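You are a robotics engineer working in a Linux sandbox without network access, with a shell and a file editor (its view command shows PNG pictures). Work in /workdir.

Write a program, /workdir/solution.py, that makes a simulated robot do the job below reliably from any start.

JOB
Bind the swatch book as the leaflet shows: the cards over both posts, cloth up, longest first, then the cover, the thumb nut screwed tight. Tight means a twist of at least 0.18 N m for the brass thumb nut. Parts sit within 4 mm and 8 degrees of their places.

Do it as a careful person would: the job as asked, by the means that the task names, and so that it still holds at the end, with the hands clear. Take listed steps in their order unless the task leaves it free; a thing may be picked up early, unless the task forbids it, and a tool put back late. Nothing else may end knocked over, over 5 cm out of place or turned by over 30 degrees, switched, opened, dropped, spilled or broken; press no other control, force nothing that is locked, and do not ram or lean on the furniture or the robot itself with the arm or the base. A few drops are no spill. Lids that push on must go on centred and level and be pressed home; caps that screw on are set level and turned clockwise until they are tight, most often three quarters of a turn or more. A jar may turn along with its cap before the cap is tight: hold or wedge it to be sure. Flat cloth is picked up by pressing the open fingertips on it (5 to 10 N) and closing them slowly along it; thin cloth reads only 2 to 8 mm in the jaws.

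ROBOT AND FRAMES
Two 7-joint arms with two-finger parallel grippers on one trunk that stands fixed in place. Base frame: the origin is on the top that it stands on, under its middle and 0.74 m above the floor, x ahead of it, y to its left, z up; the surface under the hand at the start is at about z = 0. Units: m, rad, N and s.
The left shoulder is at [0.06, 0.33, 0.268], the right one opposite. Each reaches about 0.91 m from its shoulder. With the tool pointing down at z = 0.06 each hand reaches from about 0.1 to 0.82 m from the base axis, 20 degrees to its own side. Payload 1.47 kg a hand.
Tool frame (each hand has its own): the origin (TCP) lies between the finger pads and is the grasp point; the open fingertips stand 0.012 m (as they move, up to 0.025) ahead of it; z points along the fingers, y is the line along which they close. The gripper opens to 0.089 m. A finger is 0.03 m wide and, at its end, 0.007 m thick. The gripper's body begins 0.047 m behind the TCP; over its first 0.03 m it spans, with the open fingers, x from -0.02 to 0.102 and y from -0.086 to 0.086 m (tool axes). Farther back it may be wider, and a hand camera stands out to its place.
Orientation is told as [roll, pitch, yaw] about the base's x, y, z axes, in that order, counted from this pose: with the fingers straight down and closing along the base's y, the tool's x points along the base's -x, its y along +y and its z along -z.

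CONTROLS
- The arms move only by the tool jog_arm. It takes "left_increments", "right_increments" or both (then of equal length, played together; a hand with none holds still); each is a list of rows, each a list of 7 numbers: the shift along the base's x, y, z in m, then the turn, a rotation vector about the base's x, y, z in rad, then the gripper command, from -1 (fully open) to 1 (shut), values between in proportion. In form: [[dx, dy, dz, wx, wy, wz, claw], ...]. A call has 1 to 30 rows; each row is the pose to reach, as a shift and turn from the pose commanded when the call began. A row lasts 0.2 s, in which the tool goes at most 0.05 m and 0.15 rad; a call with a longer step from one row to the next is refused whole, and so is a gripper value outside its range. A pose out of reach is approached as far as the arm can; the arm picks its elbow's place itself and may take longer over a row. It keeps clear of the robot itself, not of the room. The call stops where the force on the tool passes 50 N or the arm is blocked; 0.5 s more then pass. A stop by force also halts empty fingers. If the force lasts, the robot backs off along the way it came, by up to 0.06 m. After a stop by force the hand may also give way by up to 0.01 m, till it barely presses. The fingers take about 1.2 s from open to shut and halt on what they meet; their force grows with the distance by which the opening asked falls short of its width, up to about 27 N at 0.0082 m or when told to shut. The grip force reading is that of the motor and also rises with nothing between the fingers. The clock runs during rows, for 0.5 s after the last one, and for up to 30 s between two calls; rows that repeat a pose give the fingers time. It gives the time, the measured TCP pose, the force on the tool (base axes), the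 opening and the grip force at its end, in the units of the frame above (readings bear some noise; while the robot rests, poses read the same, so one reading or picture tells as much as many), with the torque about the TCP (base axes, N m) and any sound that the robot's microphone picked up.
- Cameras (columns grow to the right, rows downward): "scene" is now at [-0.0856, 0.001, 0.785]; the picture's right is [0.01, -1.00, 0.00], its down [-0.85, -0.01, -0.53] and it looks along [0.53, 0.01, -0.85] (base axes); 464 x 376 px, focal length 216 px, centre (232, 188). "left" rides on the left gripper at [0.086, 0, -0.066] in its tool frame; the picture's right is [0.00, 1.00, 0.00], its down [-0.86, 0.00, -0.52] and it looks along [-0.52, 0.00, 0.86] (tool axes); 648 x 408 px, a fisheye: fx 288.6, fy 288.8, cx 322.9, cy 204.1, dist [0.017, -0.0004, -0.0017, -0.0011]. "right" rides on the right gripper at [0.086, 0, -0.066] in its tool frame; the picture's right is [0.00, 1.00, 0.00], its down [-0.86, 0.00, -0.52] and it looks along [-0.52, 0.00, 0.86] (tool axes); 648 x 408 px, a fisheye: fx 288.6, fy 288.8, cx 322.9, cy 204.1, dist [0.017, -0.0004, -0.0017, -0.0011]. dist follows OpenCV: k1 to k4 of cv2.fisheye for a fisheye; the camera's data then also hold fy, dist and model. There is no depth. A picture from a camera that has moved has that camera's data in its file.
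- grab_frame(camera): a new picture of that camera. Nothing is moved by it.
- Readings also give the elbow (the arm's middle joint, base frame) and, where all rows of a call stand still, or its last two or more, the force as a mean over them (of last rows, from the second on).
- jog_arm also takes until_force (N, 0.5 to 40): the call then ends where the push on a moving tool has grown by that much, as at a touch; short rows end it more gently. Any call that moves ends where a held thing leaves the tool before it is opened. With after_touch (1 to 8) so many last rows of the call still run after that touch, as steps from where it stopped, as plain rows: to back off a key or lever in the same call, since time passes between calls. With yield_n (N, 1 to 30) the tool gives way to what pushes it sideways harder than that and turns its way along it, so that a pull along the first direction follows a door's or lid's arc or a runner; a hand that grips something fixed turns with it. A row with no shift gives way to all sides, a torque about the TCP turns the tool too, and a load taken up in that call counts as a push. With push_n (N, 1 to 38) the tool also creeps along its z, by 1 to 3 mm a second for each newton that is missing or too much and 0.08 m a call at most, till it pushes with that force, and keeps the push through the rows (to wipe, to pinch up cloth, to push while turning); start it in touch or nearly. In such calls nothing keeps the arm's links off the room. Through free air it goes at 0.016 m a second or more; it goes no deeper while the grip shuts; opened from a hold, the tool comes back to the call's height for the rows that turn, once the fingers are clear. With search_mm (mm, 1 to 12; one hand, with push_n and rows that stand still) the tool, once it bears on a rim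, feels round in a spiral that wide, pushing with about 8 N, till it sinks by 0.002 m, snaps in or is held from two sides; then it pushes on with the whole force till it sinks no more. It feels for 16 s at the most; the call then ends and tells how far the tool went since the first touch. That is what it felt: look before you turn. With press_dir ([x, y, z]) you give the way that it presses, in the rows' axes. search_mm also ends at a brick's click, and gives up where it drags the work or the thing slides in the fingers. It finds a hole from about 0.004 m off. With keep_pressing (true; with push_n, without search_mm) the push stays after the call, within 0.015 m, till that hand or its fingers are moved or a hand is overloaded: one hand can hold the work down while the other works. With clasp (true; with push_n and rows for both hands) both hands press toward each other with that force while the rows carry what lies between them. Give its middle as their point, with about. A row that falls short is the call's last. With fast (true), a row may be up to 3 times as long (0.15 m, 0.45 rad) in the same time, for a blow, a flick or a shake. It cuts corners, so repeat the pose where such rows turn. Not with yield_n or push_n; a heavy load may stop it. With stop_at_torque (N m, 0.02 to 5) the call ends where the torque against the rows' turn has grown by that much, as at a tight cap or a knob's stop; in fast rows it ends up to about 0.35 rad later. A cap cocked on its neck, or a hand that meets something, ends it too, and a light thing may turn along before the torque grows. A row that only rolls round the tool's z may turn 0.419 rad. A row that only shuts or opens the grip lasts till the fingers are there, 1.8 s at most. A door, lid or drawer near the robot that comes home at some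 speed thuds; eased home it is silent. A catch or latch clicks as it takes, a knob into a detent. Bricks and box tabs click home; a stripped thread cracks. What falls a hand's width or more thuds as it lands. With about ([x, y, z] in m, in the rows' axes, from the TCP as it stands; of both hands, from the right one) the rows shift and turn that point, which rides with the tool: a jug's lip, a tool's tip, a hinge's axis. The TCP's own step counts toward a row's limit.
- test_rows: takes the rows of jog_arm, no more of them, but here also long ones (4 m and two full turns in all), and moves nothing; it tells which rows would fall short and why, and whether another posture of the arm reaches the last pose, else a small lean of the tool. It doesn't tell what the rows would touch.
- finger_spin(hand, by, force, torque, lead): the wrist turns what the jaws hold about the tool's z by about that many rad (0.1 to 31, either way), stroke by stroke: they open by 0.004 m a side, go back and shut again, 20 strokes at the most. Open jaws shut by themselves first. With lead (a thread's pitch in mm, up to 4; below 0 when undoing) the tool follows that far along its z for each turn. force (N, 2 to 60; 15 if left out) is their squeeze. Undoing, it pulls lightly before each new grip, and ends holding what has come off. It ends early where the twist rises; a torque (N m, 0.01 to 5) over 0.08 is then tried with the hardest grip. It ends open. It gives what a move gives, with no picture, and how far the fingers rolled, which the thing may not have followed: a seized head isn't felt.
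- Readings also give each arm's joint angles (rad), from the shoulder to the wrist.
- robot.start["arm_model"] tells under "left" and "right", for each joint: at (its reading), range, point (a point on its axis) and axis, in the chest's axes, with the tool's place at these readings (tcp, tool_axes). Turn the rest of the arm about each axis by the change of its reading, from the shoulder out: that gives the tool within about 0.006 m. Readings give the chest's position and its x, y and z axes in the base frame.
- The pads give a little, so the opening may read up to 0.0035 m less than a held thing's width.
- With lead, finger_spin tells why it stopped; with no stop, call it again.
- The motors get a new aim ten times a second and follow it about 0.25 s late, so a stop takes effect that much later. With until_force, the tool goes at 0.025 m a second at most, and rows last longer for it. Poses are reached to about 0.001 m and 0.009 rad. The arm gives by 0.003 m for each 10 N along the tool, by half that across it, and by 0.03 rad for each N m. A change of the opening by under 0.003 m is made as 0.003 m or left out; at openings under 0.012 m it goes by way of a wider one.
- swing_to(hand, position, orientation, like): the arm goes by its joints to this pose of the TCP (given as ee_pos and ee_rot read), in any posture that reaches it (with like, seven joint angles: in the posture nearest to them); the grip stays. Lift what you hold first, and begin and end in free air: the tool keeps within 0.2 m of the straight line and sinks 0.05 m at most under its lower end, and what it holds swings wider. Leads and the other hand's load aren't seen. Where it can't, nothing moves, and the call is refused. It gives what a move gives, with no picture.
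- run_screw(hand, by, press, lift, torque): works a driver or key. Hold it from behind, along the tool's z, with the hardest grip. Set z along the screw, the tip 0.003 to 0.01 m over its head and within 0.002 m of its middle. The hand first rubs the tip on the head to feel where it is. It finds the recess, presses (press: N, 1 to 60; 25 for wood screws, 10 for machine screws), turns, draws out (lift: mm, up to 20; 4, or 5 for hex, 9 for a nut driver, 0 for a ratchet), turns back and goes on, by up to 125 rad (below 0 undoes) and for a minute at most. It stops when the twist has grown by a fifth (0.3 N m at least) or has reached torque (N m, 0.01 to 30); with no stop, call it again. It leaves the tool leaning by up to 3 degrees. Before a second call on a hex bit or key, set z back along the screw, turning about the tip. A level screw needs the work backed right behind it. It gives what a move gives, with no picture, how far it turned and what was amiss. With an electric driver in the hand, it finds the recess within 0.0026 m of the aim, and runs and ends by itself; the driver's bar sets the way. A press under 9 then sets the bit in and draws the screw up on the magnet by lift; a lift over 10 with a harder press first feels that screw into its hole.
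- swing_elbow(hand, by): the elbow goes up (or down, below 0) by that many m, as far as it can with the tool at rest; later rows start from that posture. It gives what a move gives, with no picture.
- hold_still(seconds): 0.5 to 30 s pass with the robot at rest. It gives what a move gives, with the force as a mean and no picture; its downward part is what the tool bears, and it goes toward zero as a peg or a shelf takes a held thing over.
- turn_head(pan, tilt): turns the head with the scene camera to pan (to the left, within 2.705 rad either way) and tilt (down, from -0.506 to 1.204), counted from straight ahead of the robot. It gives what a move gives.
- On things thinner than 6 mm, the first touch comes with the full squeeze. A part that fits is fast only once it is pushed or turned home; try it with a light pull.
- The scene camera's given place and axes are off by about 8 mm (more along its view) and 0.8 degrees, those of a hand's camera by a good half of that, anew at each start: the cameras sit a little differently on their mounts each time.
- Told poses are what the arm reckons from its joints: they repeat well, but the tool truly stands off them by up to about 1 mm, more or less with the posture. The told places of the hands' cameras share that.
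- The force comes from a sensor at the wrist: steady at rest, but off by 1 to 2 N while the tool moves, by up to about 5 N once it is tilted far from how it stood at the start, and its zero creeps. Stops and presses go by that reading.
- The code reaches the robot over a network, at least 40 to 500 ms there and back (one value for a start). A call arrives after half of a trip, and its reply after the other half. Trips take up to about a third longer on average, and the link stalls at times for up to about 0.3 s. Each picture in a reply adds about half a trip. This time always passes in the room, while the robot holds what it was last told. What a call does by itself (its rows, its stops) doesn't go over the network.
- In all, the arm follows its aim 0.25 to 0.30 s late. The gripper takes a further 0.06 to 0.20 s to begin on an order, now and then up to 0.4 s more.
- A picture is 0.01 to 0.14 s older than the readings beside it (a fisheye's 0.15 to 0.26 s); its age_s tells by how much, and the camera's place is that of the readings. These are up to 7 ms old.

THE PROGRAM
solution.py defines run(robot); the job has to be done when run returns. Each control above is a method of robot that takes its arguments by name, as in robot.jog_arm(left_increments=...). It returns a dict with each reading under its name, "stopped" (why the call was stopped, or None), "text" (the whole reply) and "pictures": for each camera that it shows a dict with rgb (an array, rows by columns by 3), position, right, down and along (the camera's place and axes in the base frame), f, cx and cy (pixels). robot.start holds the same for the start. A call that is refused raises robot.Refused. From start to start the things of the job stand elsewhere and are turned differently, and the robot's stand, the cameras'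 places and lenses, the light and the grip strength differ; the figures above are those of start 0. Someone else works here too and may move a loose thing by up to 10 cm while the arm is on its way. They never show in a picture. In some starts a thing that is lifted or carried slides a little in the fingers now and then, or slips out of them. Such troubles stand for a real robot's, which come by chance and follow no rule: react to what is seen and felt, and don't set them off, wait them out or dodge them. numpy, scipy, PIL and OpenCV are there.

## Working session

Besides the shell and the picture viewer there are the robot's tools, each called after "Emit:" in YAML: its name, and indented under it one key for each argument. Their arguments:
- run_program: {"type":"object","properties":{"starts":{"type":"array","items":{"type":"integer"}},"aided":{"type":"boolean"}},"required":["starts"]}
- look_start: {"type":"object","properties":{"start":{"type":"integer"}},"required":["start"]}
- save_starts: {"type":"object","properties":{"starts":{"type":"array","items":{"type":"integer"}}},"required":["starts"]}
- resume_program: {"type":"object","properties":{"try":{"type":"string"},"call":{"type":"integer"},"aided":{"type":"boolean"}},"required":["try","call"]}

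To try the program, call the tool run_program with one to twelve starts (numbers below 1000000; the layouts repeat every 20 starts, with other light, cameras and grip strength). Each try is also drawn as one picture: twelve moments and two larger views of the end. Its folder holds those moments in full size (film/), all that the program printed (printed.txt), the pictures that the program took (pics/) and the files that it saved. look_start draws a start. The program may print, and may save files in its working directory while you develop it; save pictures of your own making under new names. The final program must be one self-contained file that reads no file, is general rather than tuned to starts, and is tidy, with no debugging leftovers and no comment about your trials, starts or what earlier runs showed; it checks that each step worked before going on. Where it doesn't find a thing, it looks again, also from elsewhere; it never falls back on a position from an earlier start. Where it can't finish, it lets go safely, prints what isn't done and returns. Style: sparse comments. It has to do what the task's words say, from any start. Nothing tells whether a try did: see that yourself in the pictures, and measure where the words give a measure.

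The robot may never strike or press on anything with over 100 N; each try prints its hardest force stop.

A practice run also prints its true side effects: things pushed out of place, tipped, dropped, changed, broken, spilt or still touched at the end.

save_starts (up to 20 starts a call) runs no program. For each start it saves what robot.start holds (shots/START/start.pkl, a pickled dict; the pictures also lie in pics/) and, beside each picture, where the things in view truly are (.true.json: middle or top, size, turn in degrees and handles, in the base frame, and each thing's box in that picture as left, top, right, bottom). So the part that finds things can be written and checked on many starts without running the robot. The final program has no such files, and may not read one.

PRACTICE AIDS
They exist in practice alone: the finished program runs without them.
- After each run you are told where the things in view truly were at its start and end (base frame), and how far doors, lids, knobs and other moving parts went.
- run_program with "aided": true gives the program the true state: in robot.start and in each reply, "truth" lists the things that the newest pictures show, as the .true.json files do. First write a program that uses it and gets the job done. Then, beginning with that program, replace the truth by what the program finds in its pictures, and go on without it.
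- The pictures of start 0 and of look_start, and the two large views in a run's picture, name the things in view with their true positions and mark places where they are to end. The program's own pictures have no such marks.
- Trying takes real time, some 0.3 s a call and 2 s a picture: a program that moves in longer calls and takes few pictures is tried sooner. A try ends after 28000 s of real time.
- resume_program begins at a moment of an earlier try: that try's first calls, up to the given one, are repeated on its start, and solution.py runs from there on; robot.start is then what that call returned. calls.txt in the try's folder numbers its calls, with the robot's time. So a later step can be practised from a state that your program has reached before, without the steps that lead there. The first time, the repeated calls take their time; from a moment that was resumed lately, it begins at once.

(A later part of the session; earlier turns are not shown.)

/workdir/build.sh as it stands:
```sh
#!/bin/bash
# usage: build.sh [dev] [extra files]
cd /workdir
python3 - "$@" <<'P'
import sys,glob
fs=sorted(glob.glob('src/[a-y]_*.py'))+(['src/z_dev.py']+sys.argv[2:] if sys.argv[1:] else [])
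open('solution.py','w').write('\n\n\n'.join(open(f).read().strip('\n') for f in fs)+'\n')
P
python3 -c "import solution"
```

Emit:
run_program:
  starts: [34,39]
  aided: true

```text
start 34: the program ran to its end; ended at 213 s after 89 calls; force stops 0; side effects: none; picture: runs/027_start34/film.png
truly, at the start (base frame, m): green swatch card middle [0.282, 0.185, 0.038], turned -90.0 degrees; orange swatch card middle [0.383, -0.09, 0.038], turned -90.0 degrees; cream swatch card middle [0.389, 0.355, 0.038], turned -90.0 degrees; blue swatch card middle [0.265, 0.27, 0.038], turned -90.0 degrees; yellow swatch card middle [0.4, -0.005, 0.038], turned -90.0 degrees; purple swatch card middle [0.405, 0.27, 0.038], turned -90.0 degrees; teal swatch card middle [0.249, -0.005, 0.038], turned -90.0 degrees; red swatch card middle [0.243, 0.355, 0.038], turned -90.0 degrees; pink swatch card middle [0.422, 0.185, 0.038], turned -90.0 degrees; black book cover middle [0.232, -0.09, 0.04], turned -90.0 degrees; brass thumb nut middle [0.31, -0.175, 0.035], turned -90.0 degrees; swatch book leaflet middle [0.595, 0.065, 0.133], turned -91.0 degrees; swatch book back middle [0.33, 0.09, 0.061], turned -90.0 degrees; swatch work board middle [0.33, 0.09, 0.018], turned -90.0 degrees; teal t-shirt middle [0.478, 0.604, 0.036], its own corners (two of the hem, then the upper outer ends) [[0.469, 0.622, 0.025], [0.463, 0.601, 0.005], [0.538, 0.585, 0.005], [0.373, 0.58, 0.012]], the middle of its top edge [0.474, 0.542, 0.005], 19% lying open; sample basket middle [0.47, 0.6, 0.03], turned -90.0 degrees
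truly, at the end (base frame, m): green swatch card middle [0.282, 0.185, 0.038], turned -90.0 degrees; orange swatch card middle [0.383, -0.09, 0.038], turned -90.0 degrees; cream swatch card middle [0.389, 0.355, 0.038], turned -90.0 degrees; blue swatch card middle [0.265, 0.27, 0.038], turned -90.0 degrees; yellow swatch card middle [0.4, -0.005, 0.038], turned -90.0 degrees; purple swatch card middle [0.405, 0.27, 0.038], turned -90.0 degrees; teal swatch card middle [0.249, -0.005, 0.038], turned -90.0 degrees; red swatch card middle [0.243, 0.355, 0.038], turned -90.0 degrees; pink swatch card middle [0.422, 0.185, 0.038], turned -90.0 degrees; black book cover middle [0.232, -0.09, 0.04], turned -90.0 degrees; brass thumb nut middle [0.31, -0.175, 0.035], turned -90.0 degrees; teal t-shirt middle [0.478, 0.604, 0.036], its own corners (two of the hem, then the upper outer ends) [[0.469, 0.622, 0.025], [0.463, 0.601, 0.005], [0.538, 0.585, 0.005], [0.373, 0.58, 0.012]], the middle of its top edge [0.474, 0.542, 0.005], 19% lying open; sample basket middle [0.47, 0.6, 0.03], turned -90.0 degrees; checked neckerchief middle [0.492, -0.419, 0.021], its own corners [[0.464, -0.456, 0.001], [0.391, -0.37, 0.004], [0.465, -0.356, 0.025], [0.62, -0.507, 0.001]], 26% lying open; swatch book back middle [0.33, 0.09, 0.061], turned -90.0 degrees; swatch work board middle [0.33, 0.09, 0.018], turned -90.0 degrees
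left [ 0.09 -5.94 13.36  0.01 -0.43  0.03] [ 1.78 -0.69 -1.13  2.21 -0.63  1.32 -2.21] 0.0029999999999998916
right [ 1.16 -5.37 -4.27  0.1   0.04  0.02] [ 0.39 -0.86 -0.18  2.68 -0.13  1.31 -2.83] -0.0019999999999997797
posts left True [391.24  90.19  37.  ]|[-0.   -0.   -0.08] 0.83 [ 1.98 -0.54 -1.4   2.37 -0.65  0.98 -2.13]
the 73 mm card True None [-0.19  0.55  0.18  0.29 -0.29 -0.03] [ 0.72 -1.32 -1.17  3.06 -1.15  1.35 -2.48]
the 131 mm card True None [ 0.37  0.76  0.07  0.29 -0.23 -0.35] [ 1.48 -0.94 -1.53  2.5  -1.12  1.1  -2.4 ]
the 95 mm card True None [ 0.11  0.39 -0.15  0.29 -0.23 -0.31] [ 1.71 -0.84 -1.55  2.49 -1.05  1.02 -2.21]
the 117 mm card True None [ 0.69  0.64  0.14  0.29 -0.23 -0.07] [ 1.25 -1.   -1.21  2.91 -1.07  1.09 -2.13]
the 66 mm card True None [ 0.61  0.18  0.56  0.29 -0.17 -0.09] [ 2.02 -0.68 -1.66  2.43 -0.93  0.89 -2.1 ]
the 151 mm card True None [ 0.41  0.58  0.36  0.29  0.   -0.21] [ 1.7  -0.69 -1.32  2.73 -0.94  0.87 -1.97]
posts right True [390.23  91.06  37.  ]|[-0.   -0.   -0.06] 0.87 [ 0.61  0.27  0.22  1.97 -0.07  0.9  -2.27]
the 107 mm card True None [-0.04  0.23  0.46 -0.11  0.11  0.02] [ 0.53  0.32  0.19  2.14 -0.09  0.69 -2.36]
the 85 mm card True None [ 0.46 -0.1  -0.39 -0.11 -0.   -0.12] [ 0.63  0.02  0.37  2.54 -0.01  0.58 -2.14]
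the cover True None [ 0.05  0.27 -0.5  -0.11 -0.   -0.19] [ 0.71 -0.3   0.26  2.85  0.14  0.58 -2.3 ]
the 140 mm card True None [ 0.33 -0.03 -0.48 -0.    0.11 -0.04] [ 0.53  0.17  0.04  2.34 -0.01  0.63 -2.56]
the thumb nut True None [ 0.6  -0.13 -0.2   0.    0.11  0.  ] [ 0.53 -0.3   0.04  2.85  0.02  0.58 -2.6 ]
spin True [ 0.7   0.34  0.22  1.92 -0.1   0.9  -2.27]
spin True [ 1.07  0.34 -0.18  1.92  0.08  0.9   0.61]
spin True [ 0.68  0.34  0.25  1.92 -0.11  0.89 -2.26]
Stopped: test over. Not done: the 151 mm card, the 140 mm card, the 131 mm card, the 117 mm card, the 107 mm card, the 95 mm card, the 85 mm card, the 73 mm card, the 66 mm card, the cover, the thumb nut.

start 39: the program ran to its end; ended at 175 s after 80 calls; force stops 0; side effects: none; picture: runs/027_start39/film.png
truly, at the start (base frame, m): green swatch card middle [0.282, 0.135, 0.038], turned -90.0 degrees; orange swatch card middle [0.384, -0.14, 0.038], turned -90.0 degrees; cream swatch card middle [0.389, 0.305, 0.038], turned -90.0 degrees; blue swatch card middle [0.265, 0.22, 0.038], turned -90.0 degrees; yellow swatch card middle [0.4, -0.055, 0.038], turned -90.0 degrees; purple swatch card middle [0.405, 0.22, 0.038], turned -90.0 degrees; teal swatch card middle [0.249, -0.055, 0.038], turned -90.0 degrees; red swatch card middle [0.243, 0.305, 0.038], turned -90.0 degrees; pink swatch card middle [0.422, 0.135, 0.038], turned -90.0 degrees; black book cover middle [0.232, -0.14, 0.04], turned -90.0 degrees; brass thumb nut middle [0.31, -0.225, 0.035], turned -90.0 degrees; swatch book leaflet middle [0.589, 0.073, 0.133], turned -90.0 degrees; swatch book back middle [0.33, 0.04, 0.061], turned -90.0 degrees; swatch work board middle [0.33, 0.04, 0.018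], turned -90.0 degrees
truly, at the end (base frame, m): green swatch card middle [0.282, 0.135, 0.038], turned -90.0 degrees; orange swatch card middle [0.384, -0.14, 0.038], turned -90.0 degrees; cream swatch card middle [0.389, 0.305, 0.038], turned -90.0 degrees; blue swatch card middle [0.265, 0.22, 0.038], turned -90.0 degrees; yellow swatch card middle [0.4, -0.055, 0.038], turned -90.0 degrees; purple swatch card middle [0.405, 0.22, 0.038], turned -90.0 degrees; teal swatch card middle [0.249, -0.055, 0.038], turned -90.0 degrees; red swatch card middle [0.243, 0.305, 0.038], turned -90.0 degrees; pink swatch card middle [0.422, 0.135, 0.038], turned -90.0 degrees; black book cover middle [0.232, -0.14, 0.04], turned -90.0 degrees; brass thumb nut middle [0.31, -0.225, 0.035], turned -90.0 degrees; teal t-shirt middle [0.477, 0.554, 0.036], its own corners (two of the hem, then the upper outer ends) [[0.469, 0.572, 0.025], [0.463, 0.552, 0.005], [0.538, 0.535, 0.005], [0.373, 0.53, 0.012]], the middle of its top edge [0.474, 0.492, 0.005], 19% lying open; sample basket middle [0.47, 0.55, 0.03], turned -90.0 degrees; checked neckerchief middle [0.492, -0.468, 0.021], its own corners [[0.464, -0.506, 0.001], [0.391, -0.419, 0.004], [0.465, -0.406, 0.025], [0.62, -0.557, 0.001]], 26% lying open; swatch book back middle [0.33, 0.04, 0.061], turned -90.0 degrees; swatch work board middle [0.33, 0.04, 0.018], turned -90.0 degrees
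left [ -2.1    1.05 -18.04   0.33   0.35   0.19] [ 1.04 -1.45 -0.8   2.55 -0.84  1.86 -2.52] 0.0
right [ 0.79 -1.    0.6   0.33 -0.22 -0.24] [0.84 0.05 0.05 2.06 0.   1.03 0.84] -3.1
posts left True [390.14  39.88  37.  ]|[-0.   -0.    0.21] 0.87 [ 2.26 -0.66 -1.52  2.25 -0.77  1.08 -1.96]
the 131 mm card True None [ 0.01 -0.01 -0.18 -0.29  0.11  0.06] [ 1.61 -0.87 -1.54  2.51 -1.09  1.04 -2.29]
the 74 mm card True None [-0.06  0.3   0.39 -0.17  0.    0.17] [ 0.92 -1.2  -1.1   3.08 -1.08  1.23 -2.28]
the 96 mm card True None [ 0.16  0.34  0.19 -0.11  0.23  0.08] [ 1.87 -0.65 -1.6   2.48 -0.91  0.88 -2.19]
the 118 mm card True None [-0.02 -0.1   0.34 -0.11  0.17 -0.01] [ 1.42 -0.79 -1.16  2.88 -0.96  0.92 -2.02]
the 66 mm card True None [ 0.27 -0.36  0.21 -0.11  0.17  0.01] [ 2.27 -0.53 -1.78  2.38 -0.76  0.79 -2.1 ]
the 151 mm card True None [-0.24 -0.15  0.41 -0.23  0.12  0.22] [ 1.89 -0.45 -1.35  2.67 -0.72  0.72 -2.  ]
posts right True [391.3   40.13  37.  ]|[-0.   -0.    0.31] 0.78 [ 1.58  0.24 -0.87  2.12  0.24  0.89 -2.57]
the 106 mm card True None [-0.1   0.87  0.41 -0.   -0.   -0.08] [ 1.45  0.33 -0.82  2.25  0.38  0.69 -2.78]
the 84 mm card True None [-0.1   0.48 -0.06  0.    0.    0.13] [ 1.67 -0.15 -0.78  2.68 -0.2   0.57 -2.08]
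the 139 mm card True None [ 0.06  0.11 -0.26  0.   -0.    0.07] [ 1.57  0.22 -1.08  2.42  0.33  0.64 -2.91]
the cover True None [-0.19  0.93  0.06  0.    0.    0.21] [ 1.41 -0.55 -0.72  2.95 -0.56  0.7  -1.92]
the thumb nut True None [ 0.61  0.34 -0.1  -0.11  0.11 -0.  ] [ 1.26 -0.62 -1.    2.88 -0.76  0.79 -2.19]
spin True [ 1.75  0.36 -0.97  2.07  0.39  0.9  -2.68]
spin True [ 2.05  0.84 -1.44  2.02  0.92  1.18 -0.02]
spin True [ 1.75  0.36 -0.96  2.07  0.38  0.9  -2.68]
Stopped: test over. Not done: the 151 mm card, the 139 mm card, the 131 mm card, the 118 mm card, the 106 mm card, the 96 mm card, the 84 mm card, the 74 mm card, the 66 mm card, the cover, the thumb nut.
```

```bash
cd /workdir && head -75 runs/027_start34/log.txt | cut -c1-210
```

```text
1 0.9 rise<run<run l [395.6 366.2 279.9] rot[0.0, 0.0, 0.0] F[0.0, 0.0, -0.2] T[0.0, 0.01, 0.0] op88.7 [] 
3 8.6 rise<run<run r [461.9 -23.3 279.9] rot[0.0, 0.0, 0.0] F[-0.1, 0.2, 0.0] T[-0.03, 0.0, -0.01] op88.7 [] 
4 11.3 travel<park<run l [301.2 454.7 239.7] rot[-0.004, 0.0, -0.002] F[0.0, -0.1, 0.0] T[0.02, -0.01, 0.0] op88.7 [] 
5 14.3 travel<park<run r [ 305.2 -304.9  239.8] rot[0.0, 0.0, 0.0] F[0.2, 0.2, 0.0] T[-0.04, 0.02, 0.0] op88.7 [] 
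6 16.7 travel<calibrate<run l [292.3 243.9 259.1] rot[-0.004, 0.0, -0.002] F[-0.1, 0.4, 0.1] T[-0.06, -0.01, 0.0] op88.7 [] 
7   pic 0 calibrate<run<run drift [-0.06  0.15  0.04]
8 18.8 travel<calibrate<run l [383.1 245.2 259.5] rot[-0.004, 0.0, -0.002] F[-0.1, 0.2, 0.1] T[-0.03, -0.02, -0.01] op88.7 [] 
9   pic 1 calibrate<run<run drift [-0.06  0.08  0.05]
10 21.2 travel<calibrate<run l [363.2  74.3 199.6] rot[-0.004, -0.002, -0.002] F[-0.1, 0.2, 0.0] T[-0.03, -0.01, 0.0] op88.7 [] 
11   pic 2 calibrate<run<run drift [ 0.11  0.25 -0.07]
12 24.2 travel<calibrate<run l [363.3  74.6 199.4] rot[-0.003, -0.002, 1.035] F[0.0, 0.2, 0.1] T[-0.03, 0.0, 0.0] op88.7 [] 
13   pic 3 calibrate<run<run drift [-0.17 -0.04 -0.01]
14 27.3 travel<calibrate<run l [363.5  74.8 199.8] rot[-0.003, -0.002, 2.072] F[-0.1, 0.1, 0.1] T[-0.02, -0.01, 0.0] op88.7 [] 
15   pic 4 calibrate<run<run drift [-0.02  0.06  0.12]
16 30.4 travel<calibrate<run l [363.5  75.  199.6] rot[-0.002, -0.002, 3.101] F[0.1, 0.1, -0.1] T[-0.02, 0.01, -0.01] op88.7 [] 
17   pic 5 calibrate<run<run drift [ 0.47 -0.28  0.04]
17 ## calibrate -> (, , , , , ) [ 0.09 -5.94 13.36  0.01 -0.43  0.03][390.77  89.56  36.99]|[ 0.   -0.    0.32] (best 1.00 of 340)
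18 51.3 travel<park<use l [330.7 271.6 219.4] rot[-0.004, 0.005, 1.548] F[0.0, 0.0, 0.1] T[0.0, 0.01, -0.01] op88.7 [] 
19 54.9 travel<park<use l [298.8 468.6 239.4] rot[0.0, 0.0, 0.002] F[0.0, 0.2, 0.1] T[-0.04, -0.01, 0.0] op88.7 [] 
20 57.2 travel<calibrate<run r [291.5 -80.5 260.3] rot[0.0, 0.0, 0.0] F[-0.2, 0.1, 0.1] T[-0.02, -0.02, 0.0] op88.7 [] 
21   pic 6 calibrate<run<run drift [-0.38  0.22 -0.1 ]
22 59.3 travel<calibrate<run r [382.  -80.6 259.8] rot[0.0, 0.0, 0.0] F[0.0, 0.1, 0.2] T[-0.04, 0.01, 0.0] op88.7 [] 
23   pic 7 calibrate<run<run drift [-0.5   0.08  0.01]
24 61.7 travel<calibrate<run r [361.   89.5 199.9] rot[0.0, 0.0, 0.0] F[0.0, 0.3, 0.0] T[-0.06, 0.0, 0.0] op88.7 [] 
25   pic 8 calibrate<run<run drift [-0.39  0.19 -0.  ]
26 64.8 travel<calibrate<run r [360.8  89.8 199.9] rot[0.0, 0.0, -1.035] F[-0.1, 0.0, 0.1] T[-0.02, -0.02, 0.0] op88.7 [] 
27   pic 9 calibrate<run<run drift [-0.5   0.79  0.16]
28 67.8 travel<calibrate<run r [360.9  89.6 200.1] rot[-0.004, 0.0, -2.065] F[-0.1, -0.1, 0.2] T[0.01, -0.01, -0.01] op88.7 [] 
29   pic 10 calibrate<run<run drift [-0.21  1.33 -0.06]
30 70.9 travel<calibrate<run r [361.1  89.5 199.6] rot[0.005, 0.0, -3.103] F[0.1, 0.5, 0.1] T[-0.08, 0.02, 0.0] op88.7 [] 
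31   pic 11 calibrate<run<run drift [0.66 0.99 0.09]
31 ## calibrate -> (, , , , , ) [ 1.16 -5.37 -4.27  0.1   0.04  0.02][390.41  91.36  37.  ]|[-0.   -0.   -0.07] (best 1.00 of 333)
32 104.4 travel<search_views<take_stock r [371.4  90.5 220.5] rot[0.0, 0.002, -1.546] F[-0.3, 0.3, -0.1] T[-0.05, -0.03, -0.01] op88.7 [] 
33 107.9 travel<search_views<take_stock r [380.6  91.1 239.8] rot[0.003, 0.0, -0.002] F[-0.1, 0.3, 0.1] T[-0.06, 0.0, -0.01] op88.7 [] 
34   pic 12 search_views<take_stock<run drift [-0.16  0.23 -0.19]
35 113.9 travel<search_views<take_stock r [290.2  91.1 240.3] rot[0.003, 0.0, -0.002] F[-0.1, 0.6, 0.1] T[-0.1, 0.01, 0.0] op88.7 [] 
36   pic 13 search_views<take_stock<run drift [-0.04  0.14 -0.06]
37 120.2 travel<park<use r [ 299.8 -288.6  239.7] rot[0.003, 0.0, -0.002] F[-0.1, 0.3, 0.0] T[-0.07, 0.0, -0.01] op88.7 [] 
38 123.2 travel<search_views<take_stock l [430.8 170.6 240.3] rot[-0.003, 0.0, 0.003] F[0.1, 0.4, -0.3] T[-0.07, 0.01, 0.0] op88.7 [] 
39   pic 14 search_views<take_stock<run drift [-0.31  0.28 -0.02]
39 ## take_stock -> None 
   the 151 mm card [342.61 184.73  39.85]|[-0.    0.    0.36]
   the 140 mm card [438.33 -89.14  39.72]|[ 0.   -0.   -0.04]
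   the 131 mm card [437.06 354.    40.47]|[0.   0.   0.28]
   the 117 mm card [309.48 269.62  40.84]|[-0.   -0.    0.62]
   the 107 mm card [438.35  -3.53  38.86]|[-0.   -0.    0.31]
   the 95 mm card [437.3  270.23  40.95]|[-0.   -0.    0.33]
   the 85 mm card [276.36  -3.87  38.51]|[ 0.   -0.    0.17]
   the 73 mm card [264.3  354.51  39.28]|[-0.    0.    0.54]
   the 66 mm card [437.91 185.69  38.56]|[ 0.   -0.    0.08]
   the cover [242.45 -88.82  42.8 ]|[ 0.  -0.   0.1]
   the thumb nut [ 310.5  -173.93   42.  ]|[0. 0. 0.] (best 1.00 of 898)
40 128.2 travel<look_at_book<_add l [415.2  50.8 139.7] rot[-0.003, 0.0, 0.003] F[0.1, 0.3, -0.2] T[-0.05, 0.01, 0.01] op88.7 [] 
41   pic 15 look_at_book<_add<run drift [-0.01  0.05 -0.04]
42 130.3 travel<look_at_book<_add l [415.3 131.1 139.9] rot[-0.005, 0.0, 0.003] F[0.1, 0.2, -0.3] T[-0.04, 0.01, 0.01] op88.7 [] 
43   pic 16 look_at_book<_add<run drift [-0.03 -0.03 -0.16]
43 ## measure_posts -> True left [391.24  90.19  37.  ]|[-0.   -0.   -0.08] sup 0.83 (best 0.83 of 1)
44 133.2 travel<_add<run l [257.5 353.4 140.1] rot[-0.005, 0.003, 0.01] F[0.1, 0.2, -0.3] T[-0.04, 0.01, 0.01] op70.0 [] 
45 134.8 _add<run<run l [257.5 353.9  69.5] rot[-0.005, 0.005, 0.01] F[0.1, 0.3, -0.2] T[-0.06, 0.02, 0.01] op70.0 [] 
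46 135.9 rise<_add<run l [257.5 354.  140.6] rot[-0.005, 0.0, 0.012] F[0.3, 0.3, -0.2] T[-0.07, 0.03, 0.01] op70.0 [] 
47 138.3 travel<_add<run l [430.  353.3 139.5] rot[-0.005, 0.004, 0.011] F[0.0, 0.3, -0.2] T[-0.06, 0.0, 0.01] op70.0 [] 
48 139.8 _add<run<run l [429.7 353.2  70.8] rot[-0.005, 0.004, 0.011] F[0.2, 0.5, 0.0] T[-0.08, 0.02, 0.01] op70.0 [] 
49 141.0 rise<_add<run l [429.6 353.1 140. ] rot[-0.005, 0.0, 0.01] F[0.3, 0.4, -0.2] T[-0.09, 0.03, 0.01] op70.0 [] 
50 142.8 travel<_add<run l [430.6 269.9 139.8] rot[-0.005, 0.004, 0.011] F[0.3, 0.4, -0.2] T[-0.08, 0.04, 0.01] op70.0 [] 
51 144.4 _add<run<run l [430.2 269.8  71.5] rot[-0.005, 0.004, 0.011] F[0.3, 0.4, -0.2] T[-0.08, 0.05, 0.01] op70.0 [] 
52 145.5 rise<_add<run l [429.8 269.4 139.7] rot[-0.007, 0.0, 0.011] F[0.3, 0.4, -0.4] T[-0.07, 0.02, 0.01] op70.0 [] 
53 147.6 travel<_add<run l [302.2 269.5 139.6] rot[-0.005, 0.004, 0.012] F[0.4, 0.4, -0.2] T[-0.08, 0.07, 0.01] op70.0 [] 
54 149.2 _add<run<run l [301.8 268.9  71.1] rot[-0.005, 0.004, 0.012] F[0.4, 0.3, -0.2] T[-0.05, 0.06, 0.01] op70.0 [] 
55 150.3 rise<_add<run l [302.2 269.2 140.1] rot[-0.005, 0.0, 0.01] F[0.4, 0.3, -0.3] T[-0.06, 0.05, 0.01] op70.0 [] 
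56 152.6 travel<_add<run l [430.3 184.4 139.5] rot[-0.007, 0.0, 0.002] F[0.2, 0.1, -0.1] T[-0.04, 0.02, 0.01] op70.0 [] 
57 154.1 _add<run<run l [430.3 185.5  68.4] rot[-0.005, 0.003, 0.003] F[0.4, 0.4, -0.2] T[-0.08, 0.06, 0.01] op70.0 [] 
58 155.3 rise<_add<run l [430.6 185.6 140. ] rot[-0.005, 0.0, 0.003] F[0.4, 0.5, -0.3] T[-0.08, 0.06, 0.01] op70.0 [] 
59 157.2 travel<_add<run l [335.2 184.4 139.4] rot[-0.005, 0.0, 0.012] F[0.5, 0.3, -0.4] T[-0.06, 0.07, 0.01] op70.0 [] 
60 158.8 _add<run<run l [335.2 184.1  69.9] rot[-0.005, 0.0, 0.01] F[0.4, 0.5, -0.2] T[-0.08, 0.06, 0.01] op70.0 [] 
61 160.0 rise<_add<run l [335.1 184.7 139.9] rot[-0.007, -0.002, 0.011] F[0.4, 0.4, -0.4] T[-0.07, 0.05, 0.01] op70.0 [] 
```

View /workdir/runs/027_start34/film.png

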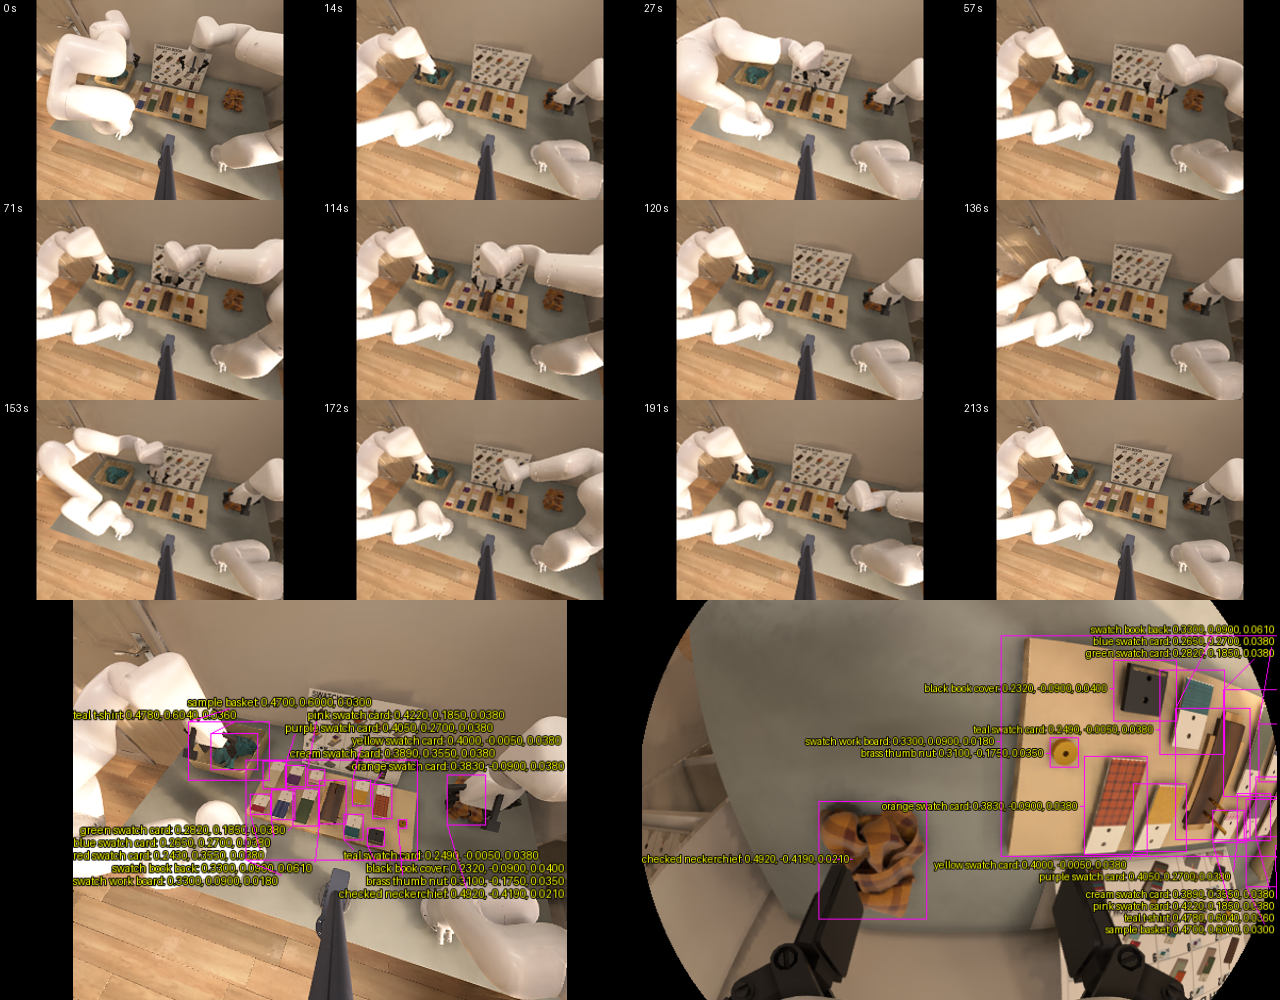

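```bash
cd /workdir && ./build.sh && awk 'length>120{print FILENAME": "FNR": "length}' solution.py; grep -c "_LOG\|pickle\|open(" solution.py; cp solution.py sol_028.py; diff sol_025.py solution.py
```

```text
0
1a2
> import contextlib
26a28
> WORK_POSTURE = [1.07, -0.5, -0.41, 2.12, -0.19, 1.48, -2.42]
676a679,687
>     def unwind(self):
>         """Swings an arm whose joints stand far from the working posture into it, so that the wrist has room."""
>         for y, z in ((0.2, 0.33), (0.27, 0.33), (0.15, 0.4)):
>             if np.abs(self.read("joint angles") - WORK_POSTURE).max() > 1.5:
>                 with contextlib.suppress(self.robot.Refused):
>                     self.reply = self.robot.swing_to(hand=self.side, position=[0.36, y * self.sign, z],
>                                                      orientation=[0, 0, 0], like=WORK_POSTURE)
>                 self.aim, self.spin = self.pose, self.pose.yaw
> 
735a747,749
>         for arm in self.arms:
>             arm.rise(0.28)
>             arm.unwind()
780,781d793
<         for arm in self.arms:
<             arm.rise(0.28)
798c810,814
<             if mount is not None:
---
>             if mount is None:
>                 continue
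>             guesses = [self.book.pose] + [pose for view in views for pose in Book.find(view)]
>             pose, support = max((fit(views[-4:], Book.rim, guess, RESTING) for guess in guesses), key=lambda f: f[1])
>             if support > 0.4:
800c816
<                 self.board = self.book.pose = fit(views[-4:], Book.rim, self.book.pose, RESTING, (12, 8, 4, 2))[0]
---
>                 self.board = self.book.pose = pose
872a889,893
>         if support < 0.6:
>             for shift in patch(-0.016, 0.016, -0.008, 0.008, cell=0.004).reshape(-1, 3):
>                 other = fit(views, self.book.posts, level * Pose(shift), spread)
>                 if other[1] > max(support, 0.62):
>                     pose, support = other
```

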